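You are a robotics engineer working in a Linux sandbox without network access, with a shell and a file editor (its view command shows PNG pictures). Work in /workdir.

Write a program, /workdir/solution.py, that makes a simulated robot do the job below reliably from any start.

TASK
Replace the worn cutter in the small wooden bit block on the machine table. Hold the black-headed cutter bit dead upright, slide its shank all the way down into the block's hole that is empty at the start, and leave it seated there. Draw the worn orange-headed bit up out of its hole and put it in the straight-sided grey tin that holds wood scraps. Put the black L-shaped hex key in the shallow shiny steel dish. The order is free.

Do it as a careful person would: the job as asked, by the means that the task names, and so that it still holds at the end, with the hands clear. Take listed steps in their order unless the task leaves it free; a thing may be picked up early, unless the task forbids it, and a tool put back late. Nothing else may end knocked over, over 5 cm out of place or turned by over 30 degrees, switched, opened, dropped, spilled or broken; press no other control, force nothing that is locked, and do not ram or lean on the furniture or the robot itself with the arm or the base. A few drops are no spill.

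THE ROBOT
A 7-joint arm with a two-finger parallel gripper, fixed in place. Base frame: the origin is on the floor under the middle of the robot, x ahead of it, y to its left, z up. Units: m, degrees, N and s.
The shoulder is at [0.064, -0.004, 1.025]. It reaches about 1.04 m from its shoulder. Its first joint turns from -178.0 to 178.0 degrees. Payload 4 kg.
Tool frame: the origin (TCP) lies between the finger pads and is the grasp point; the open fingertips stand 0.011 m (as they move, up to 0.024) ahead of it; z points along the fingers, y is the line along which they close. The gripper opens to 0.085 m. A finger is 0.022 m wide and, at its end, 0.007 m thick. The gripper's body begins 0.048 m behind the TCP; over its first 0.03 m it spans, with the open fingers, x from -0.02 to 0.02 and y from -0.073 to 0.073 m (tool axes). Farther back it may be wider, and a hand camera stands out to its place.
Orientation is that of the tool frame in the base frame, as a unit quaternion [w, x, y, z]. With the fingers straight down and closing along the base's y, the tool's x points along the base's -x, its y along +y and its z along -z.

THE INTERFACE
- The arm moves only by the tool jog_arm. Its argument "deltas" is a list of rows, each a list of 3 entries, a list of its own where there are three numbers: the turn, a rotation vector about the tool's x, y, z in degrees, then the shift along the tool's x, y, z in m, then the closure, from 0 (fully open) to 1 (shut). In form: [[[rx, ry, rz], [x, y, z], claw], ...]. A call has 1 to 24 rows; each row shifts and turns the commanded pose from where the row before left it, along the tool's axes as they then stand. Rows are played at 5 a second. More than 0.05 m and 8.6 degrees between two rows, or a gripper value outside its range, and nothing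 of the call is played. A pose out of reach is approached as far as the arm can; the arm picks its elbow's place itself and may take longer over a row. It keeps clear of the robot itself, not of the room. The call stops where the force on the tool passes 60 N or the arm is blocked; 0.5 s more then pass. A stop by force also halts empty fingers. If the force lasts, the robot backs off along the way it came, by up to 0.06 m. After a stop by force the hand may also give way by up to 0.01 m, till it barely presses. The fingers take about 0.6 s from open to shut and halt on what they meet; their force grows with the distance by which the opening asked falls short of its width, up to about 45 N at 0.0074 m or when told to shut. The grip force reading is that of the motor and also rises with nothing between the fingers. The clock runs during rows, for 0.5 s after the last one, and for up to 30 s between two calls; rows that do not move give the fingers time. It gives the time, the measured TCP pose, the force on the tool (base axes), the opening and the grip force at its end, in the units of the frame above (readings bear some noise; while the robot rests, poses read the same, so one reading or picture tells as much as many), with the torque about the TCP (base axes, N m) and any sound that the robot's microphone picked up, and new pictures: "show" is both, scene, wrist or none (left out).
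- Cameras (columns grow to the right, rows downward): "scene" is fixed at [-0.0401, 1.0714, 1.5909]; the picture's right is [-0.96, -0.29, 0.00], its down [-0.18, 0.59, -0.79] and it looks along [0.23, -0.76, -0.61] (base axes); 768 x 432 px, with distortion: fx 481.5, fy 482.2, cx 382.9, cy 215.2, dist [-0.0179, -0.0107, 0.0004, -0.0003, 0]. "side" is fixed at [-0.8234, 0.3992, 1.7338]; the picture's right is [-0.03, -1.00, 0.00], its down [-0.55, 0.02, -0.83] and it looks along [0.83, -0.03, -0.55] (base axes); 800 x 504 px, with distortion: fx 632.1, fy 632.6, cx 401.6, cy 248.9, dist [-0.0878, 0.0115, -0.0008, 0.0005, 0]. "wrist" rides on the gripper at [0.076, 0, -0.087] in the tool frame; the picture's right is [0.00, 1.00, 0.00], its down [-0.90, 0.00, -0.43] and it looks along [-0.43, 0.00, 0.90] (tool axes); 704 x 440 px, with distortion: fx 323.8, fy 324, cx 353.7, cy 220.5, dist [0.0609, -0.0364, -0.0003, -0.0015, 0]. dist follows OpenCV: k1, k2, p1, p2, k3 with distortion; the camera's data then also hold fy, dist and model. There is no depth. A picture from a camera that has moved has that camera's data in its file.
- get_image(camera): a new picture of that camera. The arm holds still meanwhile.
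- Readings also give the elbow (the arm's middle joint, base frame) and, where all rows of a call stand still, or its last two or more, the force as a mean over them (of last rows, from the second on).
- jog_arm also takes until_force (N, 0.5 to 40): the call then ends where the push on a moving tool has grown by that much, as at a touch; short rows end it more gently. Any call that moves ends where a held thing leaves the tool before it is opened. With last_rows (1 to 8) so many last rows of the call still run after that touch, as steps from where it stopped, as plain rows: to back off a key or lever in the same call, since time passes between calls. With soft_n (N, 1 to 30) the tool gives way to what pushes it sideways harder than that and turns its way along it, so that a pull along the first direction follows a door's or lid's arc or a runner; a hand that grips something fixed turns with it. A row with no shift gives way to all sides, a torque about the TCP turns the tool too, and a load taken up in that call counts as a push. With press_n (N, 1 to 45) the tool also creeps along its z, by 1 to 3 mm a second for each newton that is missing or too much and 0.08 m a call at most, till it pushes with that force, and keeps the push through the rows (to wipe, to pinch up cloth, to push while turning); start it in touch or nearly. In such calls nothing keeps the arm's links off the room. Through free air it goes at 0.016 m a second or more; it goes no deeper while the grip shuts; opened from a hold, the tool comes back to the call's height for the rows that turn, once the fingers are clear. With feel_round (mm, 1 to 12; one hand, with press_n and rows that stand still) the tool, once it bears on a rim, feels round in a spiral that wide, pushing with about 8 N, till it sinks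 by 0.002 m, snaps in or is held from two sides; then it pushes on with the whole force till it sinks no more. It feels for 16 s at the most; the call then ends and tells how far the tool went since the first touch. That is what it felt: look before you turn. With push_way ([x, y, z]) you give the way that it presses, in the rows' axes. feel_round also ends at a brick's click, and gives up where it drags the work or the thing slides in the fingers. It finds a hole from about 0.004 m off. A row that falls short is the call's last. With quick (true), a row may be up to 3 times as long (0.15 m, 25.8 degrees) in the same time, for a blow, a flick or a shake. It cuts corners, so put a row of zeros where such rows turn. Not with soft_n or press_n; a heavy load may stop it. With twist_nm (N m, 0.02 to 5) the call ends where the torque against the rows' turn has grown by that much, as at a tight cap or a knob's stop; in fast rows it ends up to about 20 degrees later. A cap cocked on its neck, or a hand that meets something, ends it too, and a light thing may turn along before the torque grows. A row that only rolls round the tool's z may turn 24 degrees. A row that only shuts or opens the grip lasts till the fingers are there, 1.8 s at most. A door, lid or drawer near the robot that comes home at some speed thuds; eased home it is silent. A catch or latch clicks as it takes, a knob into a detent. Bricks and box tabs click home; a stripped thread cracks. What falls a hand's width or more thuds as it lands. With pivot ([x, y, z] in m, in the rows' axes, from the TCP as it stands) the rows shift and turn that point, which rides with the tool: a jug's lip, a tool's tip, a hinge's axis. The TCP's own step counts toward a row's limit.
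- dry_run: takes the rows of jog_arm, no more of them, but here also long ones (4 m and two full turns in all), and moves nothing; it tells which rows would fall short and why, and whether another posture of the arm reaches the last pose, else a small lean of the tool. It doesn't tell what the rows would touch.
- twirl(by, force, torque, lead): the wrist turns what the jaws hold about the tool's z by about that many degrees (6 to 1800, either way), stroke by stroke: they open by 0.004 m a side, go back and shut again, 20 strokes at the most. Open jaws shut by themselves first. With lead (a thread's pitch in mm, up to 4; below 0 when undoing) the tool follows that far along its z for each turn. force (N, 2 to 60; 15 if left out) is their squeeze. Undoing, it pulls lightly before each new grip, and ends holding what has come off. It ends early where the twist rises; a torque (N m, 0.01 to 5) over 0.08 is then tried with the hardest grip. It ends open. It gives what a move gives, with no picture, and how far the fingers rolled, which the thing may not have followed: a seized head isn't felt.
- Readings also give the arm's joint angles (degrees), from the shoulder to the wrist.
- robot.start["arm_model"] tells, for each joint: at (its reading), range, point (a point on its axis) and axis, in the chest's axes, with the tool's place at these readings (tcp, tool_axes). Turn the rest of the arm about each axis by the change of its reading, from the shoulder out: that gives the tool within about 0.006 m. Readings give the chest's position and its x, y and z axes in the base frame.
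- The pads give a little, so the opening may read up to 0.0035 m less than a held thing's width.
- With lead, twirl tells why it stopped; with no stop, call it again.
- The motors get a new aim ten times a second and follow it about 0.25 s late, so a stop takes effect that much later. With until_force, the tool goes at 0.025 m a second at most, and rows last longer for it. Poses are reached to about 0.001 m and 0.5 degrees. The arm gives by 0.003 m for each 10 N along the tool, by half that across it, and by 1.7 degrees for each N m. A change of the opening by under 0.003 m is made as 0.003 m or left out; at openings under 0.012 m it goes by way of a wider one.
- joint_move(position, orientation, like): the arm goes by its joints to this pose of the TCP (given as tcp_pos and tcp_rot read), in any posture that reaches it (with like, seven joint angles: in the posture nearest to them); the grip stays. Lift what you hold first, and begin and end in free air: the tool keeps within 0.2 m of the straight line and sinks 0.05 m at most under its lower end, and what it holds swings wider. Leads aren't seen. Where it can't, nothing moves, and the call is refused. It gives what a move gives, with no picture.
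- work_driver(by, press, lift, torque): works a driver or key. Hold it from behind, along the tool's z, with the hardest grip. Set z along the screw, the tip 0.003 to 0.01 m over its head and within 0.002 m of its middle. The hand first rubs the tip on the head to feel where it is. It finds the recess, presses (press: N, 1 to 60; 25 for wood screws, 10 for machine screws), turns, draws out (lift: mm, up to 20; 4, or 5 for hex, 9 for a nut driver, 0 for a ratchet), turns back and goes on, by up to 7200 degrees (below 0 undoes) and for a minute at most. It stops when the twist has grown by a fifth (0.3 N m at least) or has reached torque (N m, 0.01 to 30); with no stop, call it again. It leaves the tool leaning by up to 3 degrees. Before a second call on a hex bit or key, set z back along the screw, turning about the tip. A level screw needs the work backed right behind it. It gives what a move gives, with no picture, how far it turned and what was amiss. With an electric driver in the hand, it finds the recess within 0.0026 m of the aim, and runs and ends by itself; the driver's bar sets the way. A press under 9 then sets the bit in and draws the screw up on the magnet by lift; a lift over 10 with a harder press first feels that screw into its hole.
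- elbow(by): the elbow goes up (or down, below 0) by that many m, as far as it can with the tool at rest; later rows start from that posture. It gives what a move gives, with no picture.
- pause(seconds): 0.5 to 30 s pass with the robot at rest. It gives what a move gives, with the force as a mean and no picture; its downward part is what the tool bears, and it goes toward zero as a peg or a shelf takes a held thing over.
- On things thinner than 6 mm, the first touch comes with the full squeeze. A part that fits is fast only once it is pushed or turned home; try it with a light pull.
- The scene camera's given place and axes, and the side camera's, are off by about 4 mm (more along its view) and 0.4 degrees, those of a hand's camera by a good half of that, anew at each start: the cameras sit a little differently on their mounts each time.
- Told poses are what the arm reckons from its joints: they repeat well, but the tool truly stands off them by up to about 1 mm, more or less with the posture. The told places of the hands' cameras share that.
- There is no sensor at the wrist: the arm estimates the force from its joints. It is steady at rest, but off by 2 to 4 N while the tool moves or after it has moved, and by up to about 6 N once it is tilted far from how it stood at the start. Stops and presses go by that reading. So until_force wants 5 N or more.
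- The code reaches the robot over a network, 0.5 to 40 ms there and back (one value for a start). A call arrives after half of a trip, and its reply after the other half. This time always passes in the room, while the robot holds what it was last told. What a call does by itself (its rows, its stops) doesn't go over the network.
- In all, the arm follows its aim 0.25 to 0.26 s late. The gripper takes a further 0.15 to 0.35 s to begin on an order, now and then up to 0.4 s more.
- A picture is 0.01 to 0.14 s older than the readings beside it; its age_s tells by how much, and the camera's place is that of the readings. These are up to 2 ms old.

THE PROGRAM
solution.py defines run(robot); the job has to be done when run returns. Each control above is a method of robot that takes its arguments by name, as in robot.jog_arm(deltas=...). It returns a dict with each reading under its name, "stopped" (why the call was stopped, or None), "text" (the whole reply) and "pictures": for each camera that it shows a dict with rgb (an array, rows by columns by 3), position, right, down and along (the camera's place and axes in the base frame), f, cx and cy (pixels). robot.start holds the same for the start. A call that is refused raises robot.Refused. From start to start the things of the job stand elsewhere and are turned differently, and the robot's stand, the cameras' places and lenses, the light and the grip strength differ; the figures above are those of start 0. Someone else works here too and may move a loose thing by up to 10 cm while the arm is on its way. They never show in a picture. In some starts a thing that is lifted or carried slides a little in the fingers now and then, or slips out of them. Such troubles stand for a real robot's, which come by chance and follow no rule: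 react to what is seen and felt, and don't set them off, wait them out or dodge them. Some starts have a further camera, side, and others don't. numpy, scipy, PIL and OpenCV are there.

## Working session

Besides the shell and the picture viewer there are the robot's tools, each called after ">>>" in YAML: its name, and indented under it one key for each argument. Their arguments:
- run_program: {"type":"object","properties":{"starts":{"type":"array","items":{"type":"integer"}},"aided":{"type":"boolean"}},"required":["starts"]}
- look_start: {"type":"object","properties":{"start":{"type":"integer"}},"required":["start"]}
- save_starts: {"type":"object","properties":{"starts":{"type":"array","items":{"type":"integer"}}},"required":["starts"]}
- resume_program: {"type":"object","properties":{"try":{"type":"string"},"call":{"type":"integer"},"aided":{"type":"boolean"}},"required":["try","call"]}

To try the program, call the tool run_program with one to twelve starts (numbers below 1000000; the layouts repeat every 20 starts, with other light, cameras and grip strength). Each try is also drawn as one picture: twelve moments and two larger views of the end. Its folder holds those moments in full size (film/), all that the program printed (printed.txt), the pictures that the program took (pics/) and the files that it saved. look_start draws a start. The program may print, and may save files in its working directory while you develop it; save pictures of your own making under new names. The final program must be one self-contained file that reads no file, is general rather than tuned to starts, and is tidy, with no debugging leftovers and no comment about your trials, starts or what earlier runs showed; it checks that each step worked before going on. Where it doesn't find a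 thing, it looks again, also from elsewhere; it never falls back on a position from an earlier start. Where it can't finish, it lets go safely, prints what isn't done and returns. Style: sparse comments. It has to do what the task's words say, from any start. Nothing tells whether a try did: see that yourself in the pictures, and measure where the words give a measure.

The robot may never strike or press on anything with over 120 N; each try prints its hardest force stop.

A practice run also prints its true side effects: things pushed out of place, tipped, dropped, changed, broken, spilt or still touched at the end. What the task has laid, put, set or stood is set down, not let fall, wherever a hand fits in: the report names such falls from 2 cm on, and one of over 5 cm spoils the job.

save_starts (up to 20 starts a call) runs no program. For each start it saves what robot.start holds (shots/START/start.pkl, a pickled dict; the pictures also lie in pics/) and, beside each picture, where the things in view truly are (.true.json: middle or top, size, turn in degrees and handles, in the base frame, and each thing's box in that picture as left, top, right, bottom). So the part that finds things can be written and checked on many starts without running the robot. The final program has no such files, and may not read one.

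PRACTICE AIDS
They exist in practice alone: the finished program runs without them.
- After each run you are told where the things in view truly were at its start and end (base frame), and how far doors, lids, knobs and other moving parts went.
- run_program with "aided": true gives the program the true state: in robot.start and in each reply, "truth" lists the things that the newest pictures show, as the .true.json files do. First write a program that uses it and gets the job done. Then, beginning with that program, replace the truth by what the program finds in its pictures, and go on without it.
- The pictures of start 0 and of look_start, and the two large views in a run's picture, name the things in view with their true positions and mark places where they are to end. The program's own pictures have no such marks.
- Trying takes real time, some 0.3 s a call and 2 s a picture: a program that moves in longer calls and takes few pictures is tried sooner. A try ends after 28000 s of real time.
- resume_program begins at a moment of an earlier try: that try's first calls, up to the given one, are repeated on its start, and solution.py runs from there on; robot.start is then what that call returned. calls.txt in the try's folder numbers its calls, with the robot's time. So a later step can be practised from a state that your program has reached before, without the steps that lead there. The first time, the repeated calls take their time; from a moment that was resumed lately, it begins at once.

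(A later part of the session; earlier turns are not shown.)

View /workdir/dev/sheet_022_start1252.png

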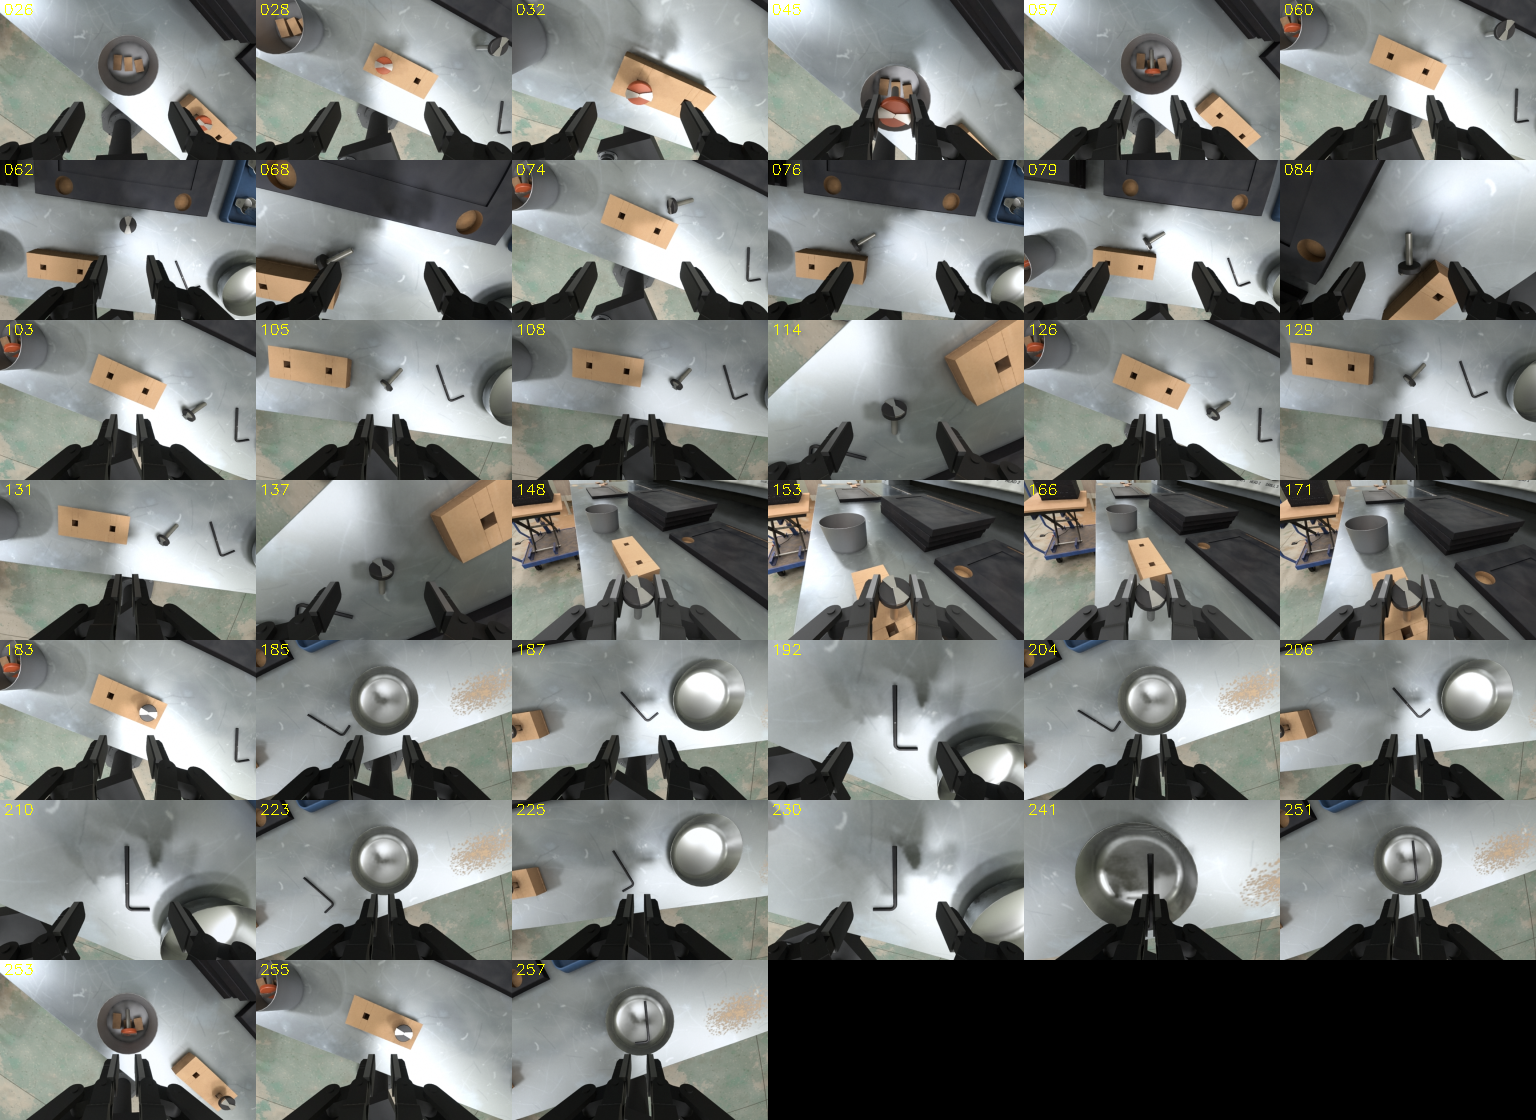

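View /workdir/dev/sheet_022_start1231.png

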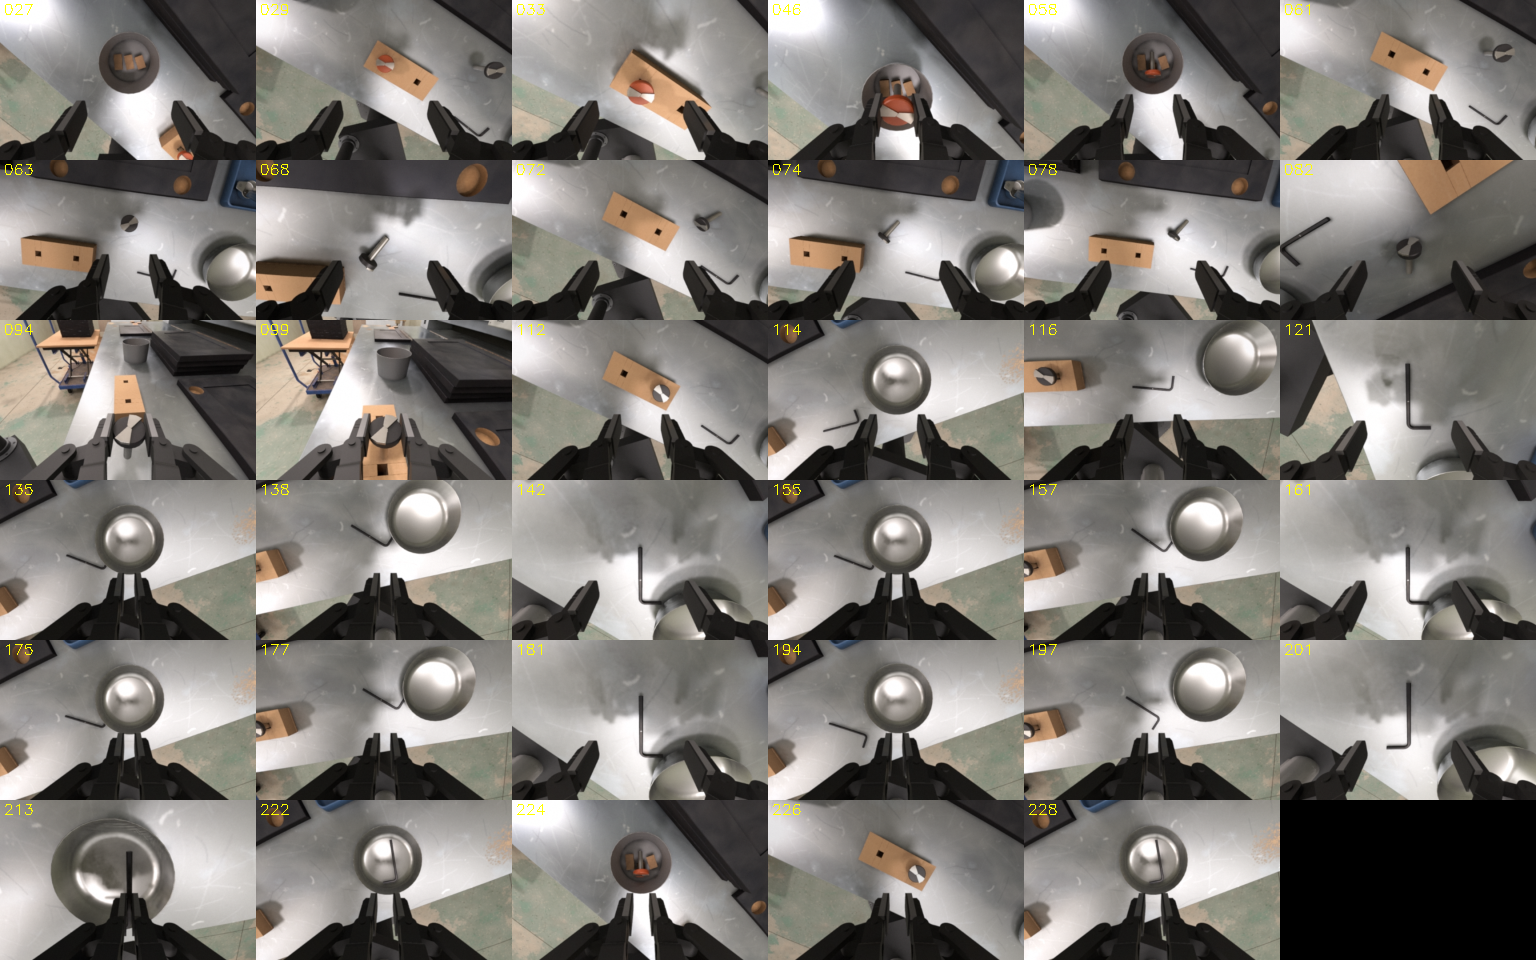

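```bash
cd /workdir/dev; cat sl.sh; cat hooks.py hooks2.py | head -120
```

```text
#!/bin/bash
# short log: sl.sh run [all]
f=/workdir/runs/$1/log.txt
if [ -n "$2" ]; then sed -e 's/  */ /g' -e 's/stopped in row/ST/' -e 's/the force on the tool changed by.*/force/' $f | cut -c1-165; else grep -v '^  #' $f | sed -e 's/  */ /g' | cut -c1-165; fi


# ======== development hooks
import pickle, time, traceback
LOG = open('log.txt', 'w')
np.set_printoptions(precision=4, suppress=True, linewidth=200)
def say(*a): print(*a, file=LOG, flush=True)
SHOTS, TRUTH, CALLS = [], {}, [0]
class Spy:
    def __init__(s, robot):
        s.r, s.start, s.Refused, s.last = robot, robot.start, robot.Refused, robot.start
        s.seen(robot.start)
    def seen(s, r):
        for t in r.get('truth') or []:
            o = TRUTH.get(t['name'])
            if o and 'centre' in t and not any(w in t['name'] for w in ('scrap block', 'hinge', 'panel')) and np.abs(np.subtract(o['centre'], t['centre'])).max() > .002:
                say('      truth', t['name'], t['centre'], t.get('yaw'), t.get('tilt'))
            TRUTH[t['name']] = t
    def joint_move(s, **k):
        try: return s.jog_arm(call=s.r.joint_move, **k)
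        except s.Refused as e:
            say('  refused', e); raise
    def jog_arm(s, call=None, **k):
        if 'show' in k: return s.get_image(**k)
        CALLS[0] += 1
        r = s.last = (call or s.r.jog_arm)(**k)
        w, x, y, z = r['tcp_rot']
        say(f"  #{CALLS[0]} t{r['time_s']:.0f} {'J' if call else len(k['deltas'])}{'F' if 'until_force' in k else ''}", np.round(r['tcp_pos'], 4), np.round(angles_of(Rotation.from_quat([x, y, z, w]).as_matrix()), 1), 'w', r['width'], 'j', np.round(r['joint angles']).astype(int), 'F', r['contact_force'], (r['stopped'] or '')[:200 if 'limit' in (r['stopped'] or '') else 60], r.get('sound') or '')
        return r
    def get_image(s, **k):
        import sys
        CALLS[0] += 1
        r = s.last = s.r.jog_arm(**k)
        f = sys._getframe(3); names = []
        while f and f.f_code.co_name != 'run':
            names.append(f.f_code.co_name); f = f.f_back
        w, x, y, z = s.last['tcp_rot']
        SHOTS.append(dict(tag='<'.join(names), call=CALLS[0], pic={a: b for a, b in r['pictures']['wrist'].items() if a != 'rgb'}, truth=r.get('truth'), p=np.array(s.last['tcp_pos']), R=Rotation.from_quat([x, y, z, w]).as_matrix(), width=s.last['width']))
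        say(f'  #{CALLS[0]} look[{len(SHOTS) - 1}]', SHOTS[-1]['tag'], r['stopped'] or '')
        s.seen(r)
        pickle.dump(SHOTS, open('log.pkl', 'wb'))
        return r

def brief(x):
    if isinstance(x, Bit): return f'Bit{np.round(x.head, 4)} h{bearing(x.axis):.0f} t{x.tilt:.1f} s{x.score:.2f}'
    if isinstance(x, Block): return f'Block{np.round(x.place, 4)} y{wrap(x.yaw):.1f} s{x.score:.2f}'
    if isinstance(x, Round): return f'Round{np.round(x.place, 4)} s{x.score:.2f}'
    if isinstance(x, Key): return f'Key{np.round(x.place, 4)} y{x.yaw:.0f} s{x.score:.2f}'
    if isinstance(x, (tuple, list)): return '(' + ','.join(brief(y) for y in x[:6]) + ')'
    if isinstance(x, (float, np.ndarray)): return str(np.round(x, 4))
    if isinstance(x, (str, int, bool, np.bool_)) or x is None: return str(x)
    return '.'
def traced(name):
    f = getattr(Job, name)
    def g(self, *a, **k):
        t = time.process_time()
        try: r = f(self, *a, **k)
        except Trouble as e:
            if not hasattr(e, 'told'): say('TROUBLE in', name, e); print('trouble:', str(e)[:70]); e.told = 1
            raise
        say(name, brief(a[:1]) if name != 'choose' else brief(a[1][r].angles), '->', brief(r), f'{time.process_time() - t:.1f}s')
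        if name == 'push_in' and not r: print('rim')
        if name in ('measure_bit', 'sight_hole'): say('   in tool', np.round(self.bit.head * 1000, 1), np.round(righting(self.bit.axis), 1), 'tip', np.round(self.bit.tip * 1000, 1))
        return r
    setattr(Job, name, g)
for _n in 'sight_hole find confirm choose pick measure_bit aim push_in plan_into set_down put_aside worn_bit_done key_done new_bit_done stow seat_new_bit'.split(): traced(_n)
_feel = Arm.feel
def feel(self, place, *a, **k):
    import sys
    r = _feel(self, place, *a, **k); f = sys._getframe(1)
    if f.f_code.co_name == 'push_in': say('   tip-hole', np.round((self.place + self.axes @ f.f_locals['self'].bit.tip - f.f_locals['hole']) * 1000, 1))
    return r
Arm.feel = feel
_run = run
def run(robot):
    _run(Spy(robot))
```

View /workdir/dev/sheet_022_start1294.png

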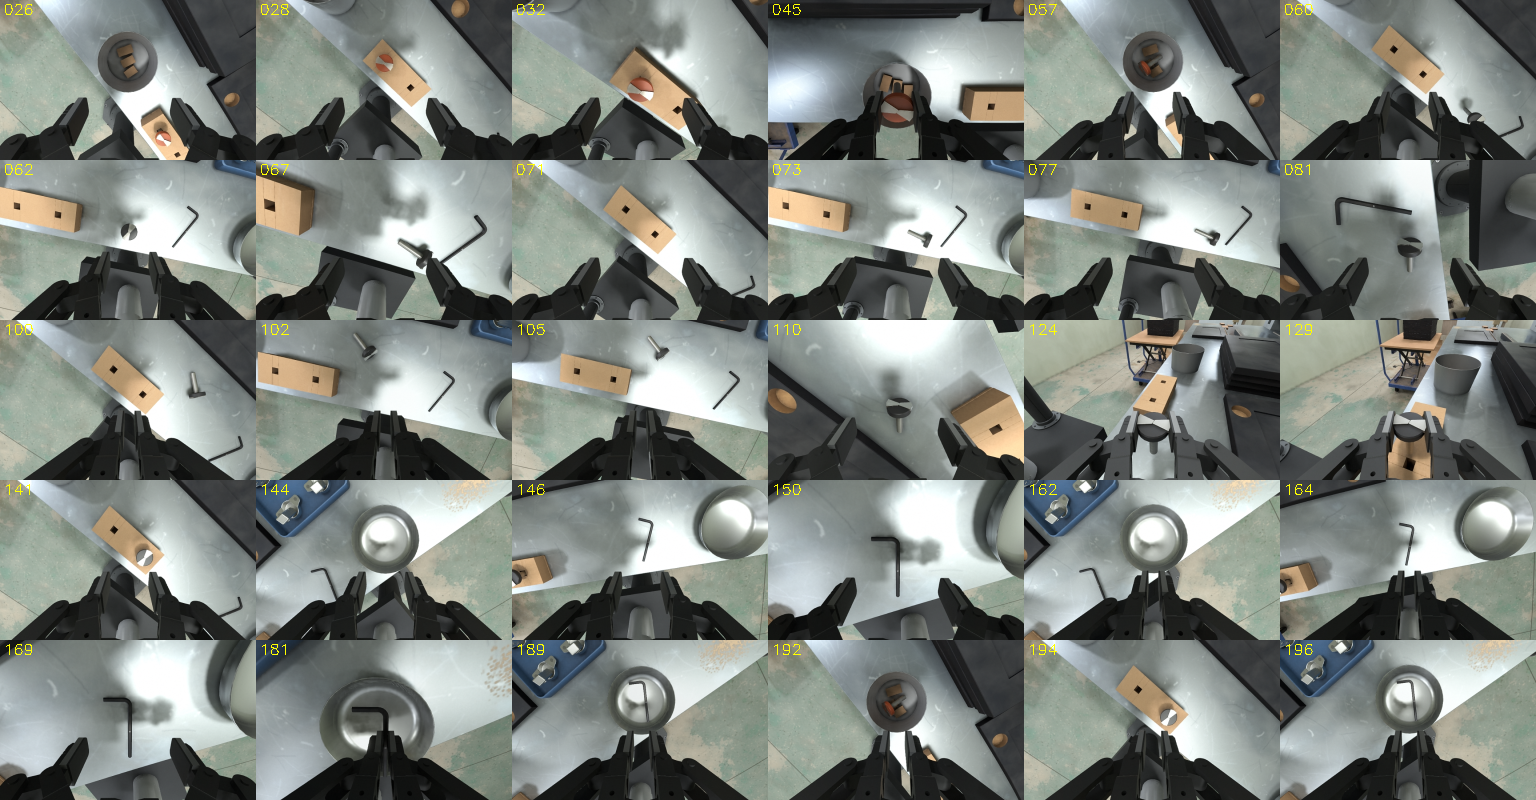

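View /workdir/dev/sheet_022_start1336.png

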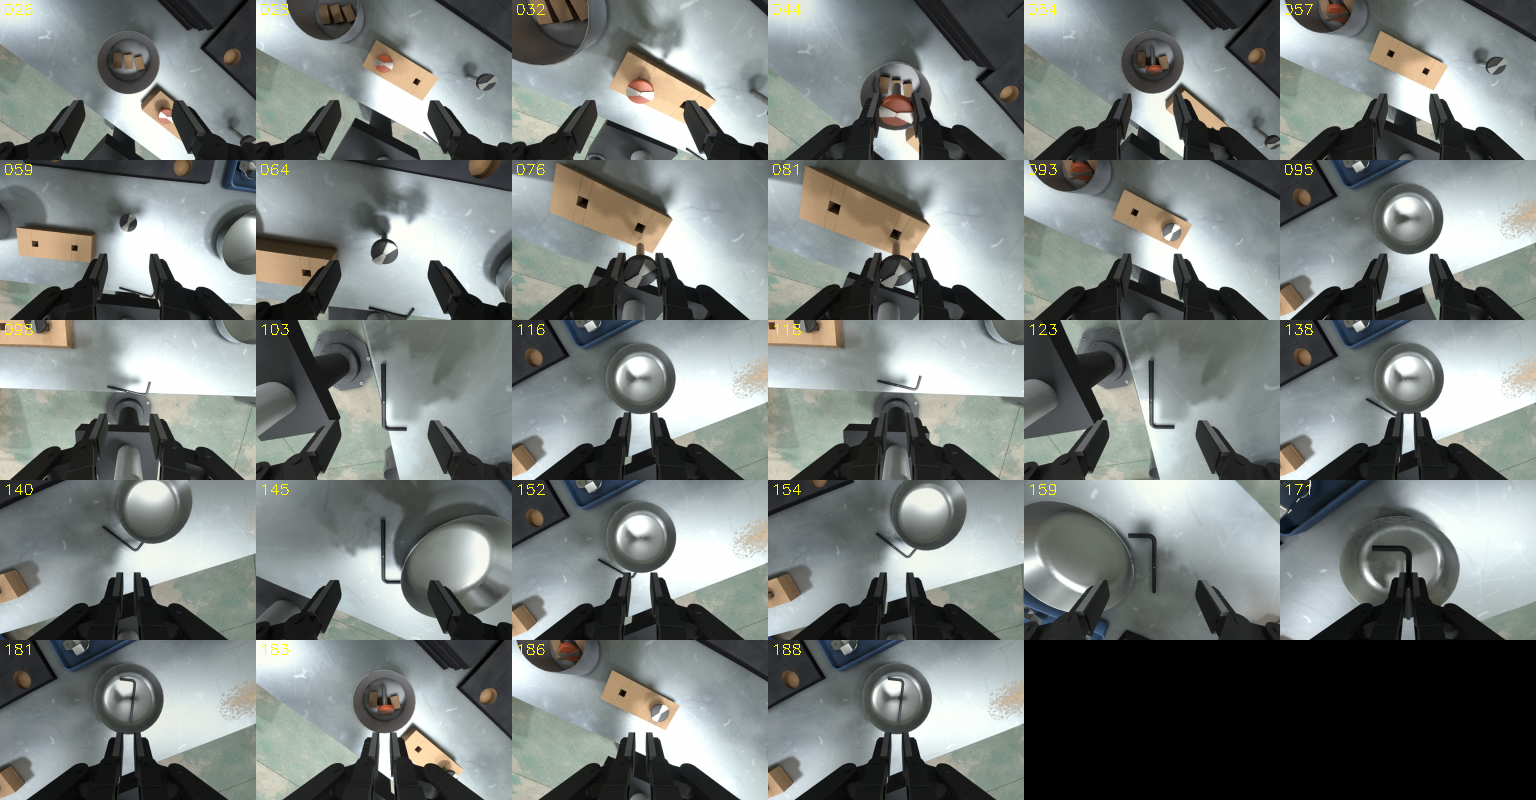

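```bash
cd /workdir/dev; python3 - <<'EOF'
import glob, os, cv2, numpy as np
def sheet(ds,out):
    rows=[]
    for d in ds:
        fs=sorted(glob.glob(f'/workdir/runs/{d}/pics/*wrist*.png'))
        fs=[f for f in fs if not os.path.basename(f).startswith('000')][10:-3]
        ims=[]
        for f in fs:
            im=cv2.resize(cv2.imread(f),(192,120),interpolation=cv2.INTER_AREA)
            cv2.putText(im,d[-4:]+' '+os.path.basename(f)[:3],(3,12),0,0.42,(0,255,255),1)
            ims.append(im)
        while len(ims)%8: ims.append(np.zeros_like(ims[0]))
        rows+=[np.hstack(ims[i:i+8]) for i in range(0,len(ims),8)]
    cv2.imwrite(out,np.vstack(rows))
sheet(['020_start1001','021_start1020','021_start1042'],'sheetA.png')
sheet(['021_start1084','021_start1210','022_start1399'],'sheetB.png')
EOF
cmp /workdir/solution.py /workdir/runs/022_start1399/solution.py && echo final-in-place
```

```text
final-in-place
```

View /workdir/dev/sheetA.png

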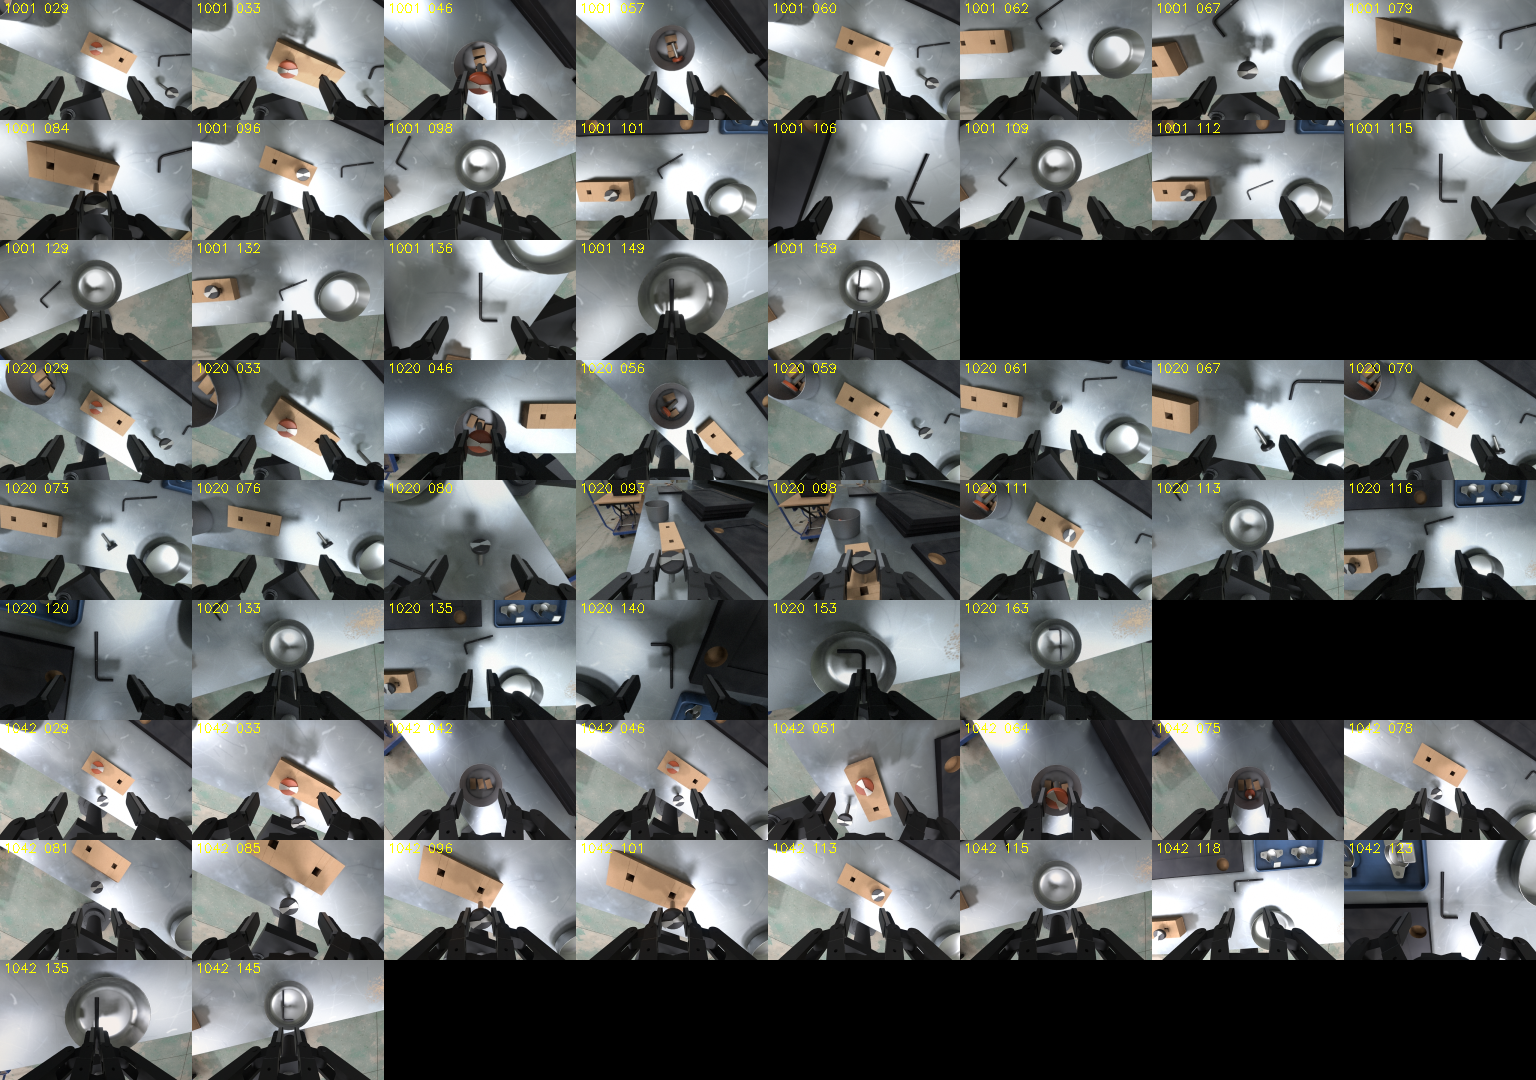

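View /workdir/dev/sheetB.png

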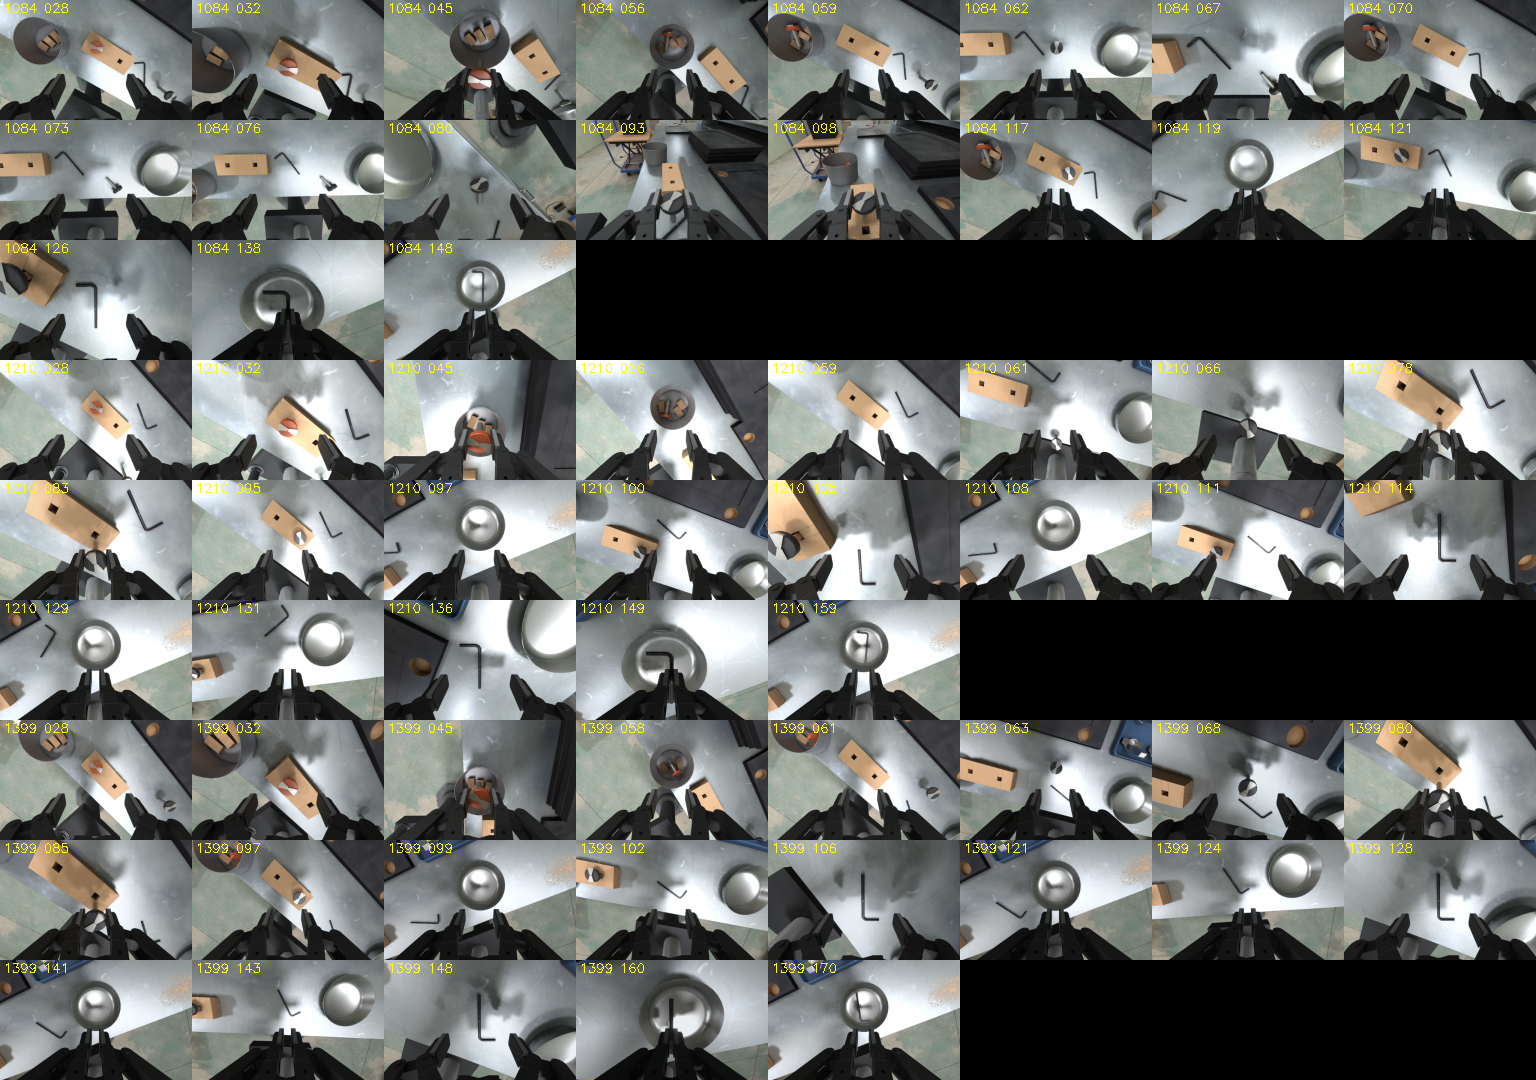

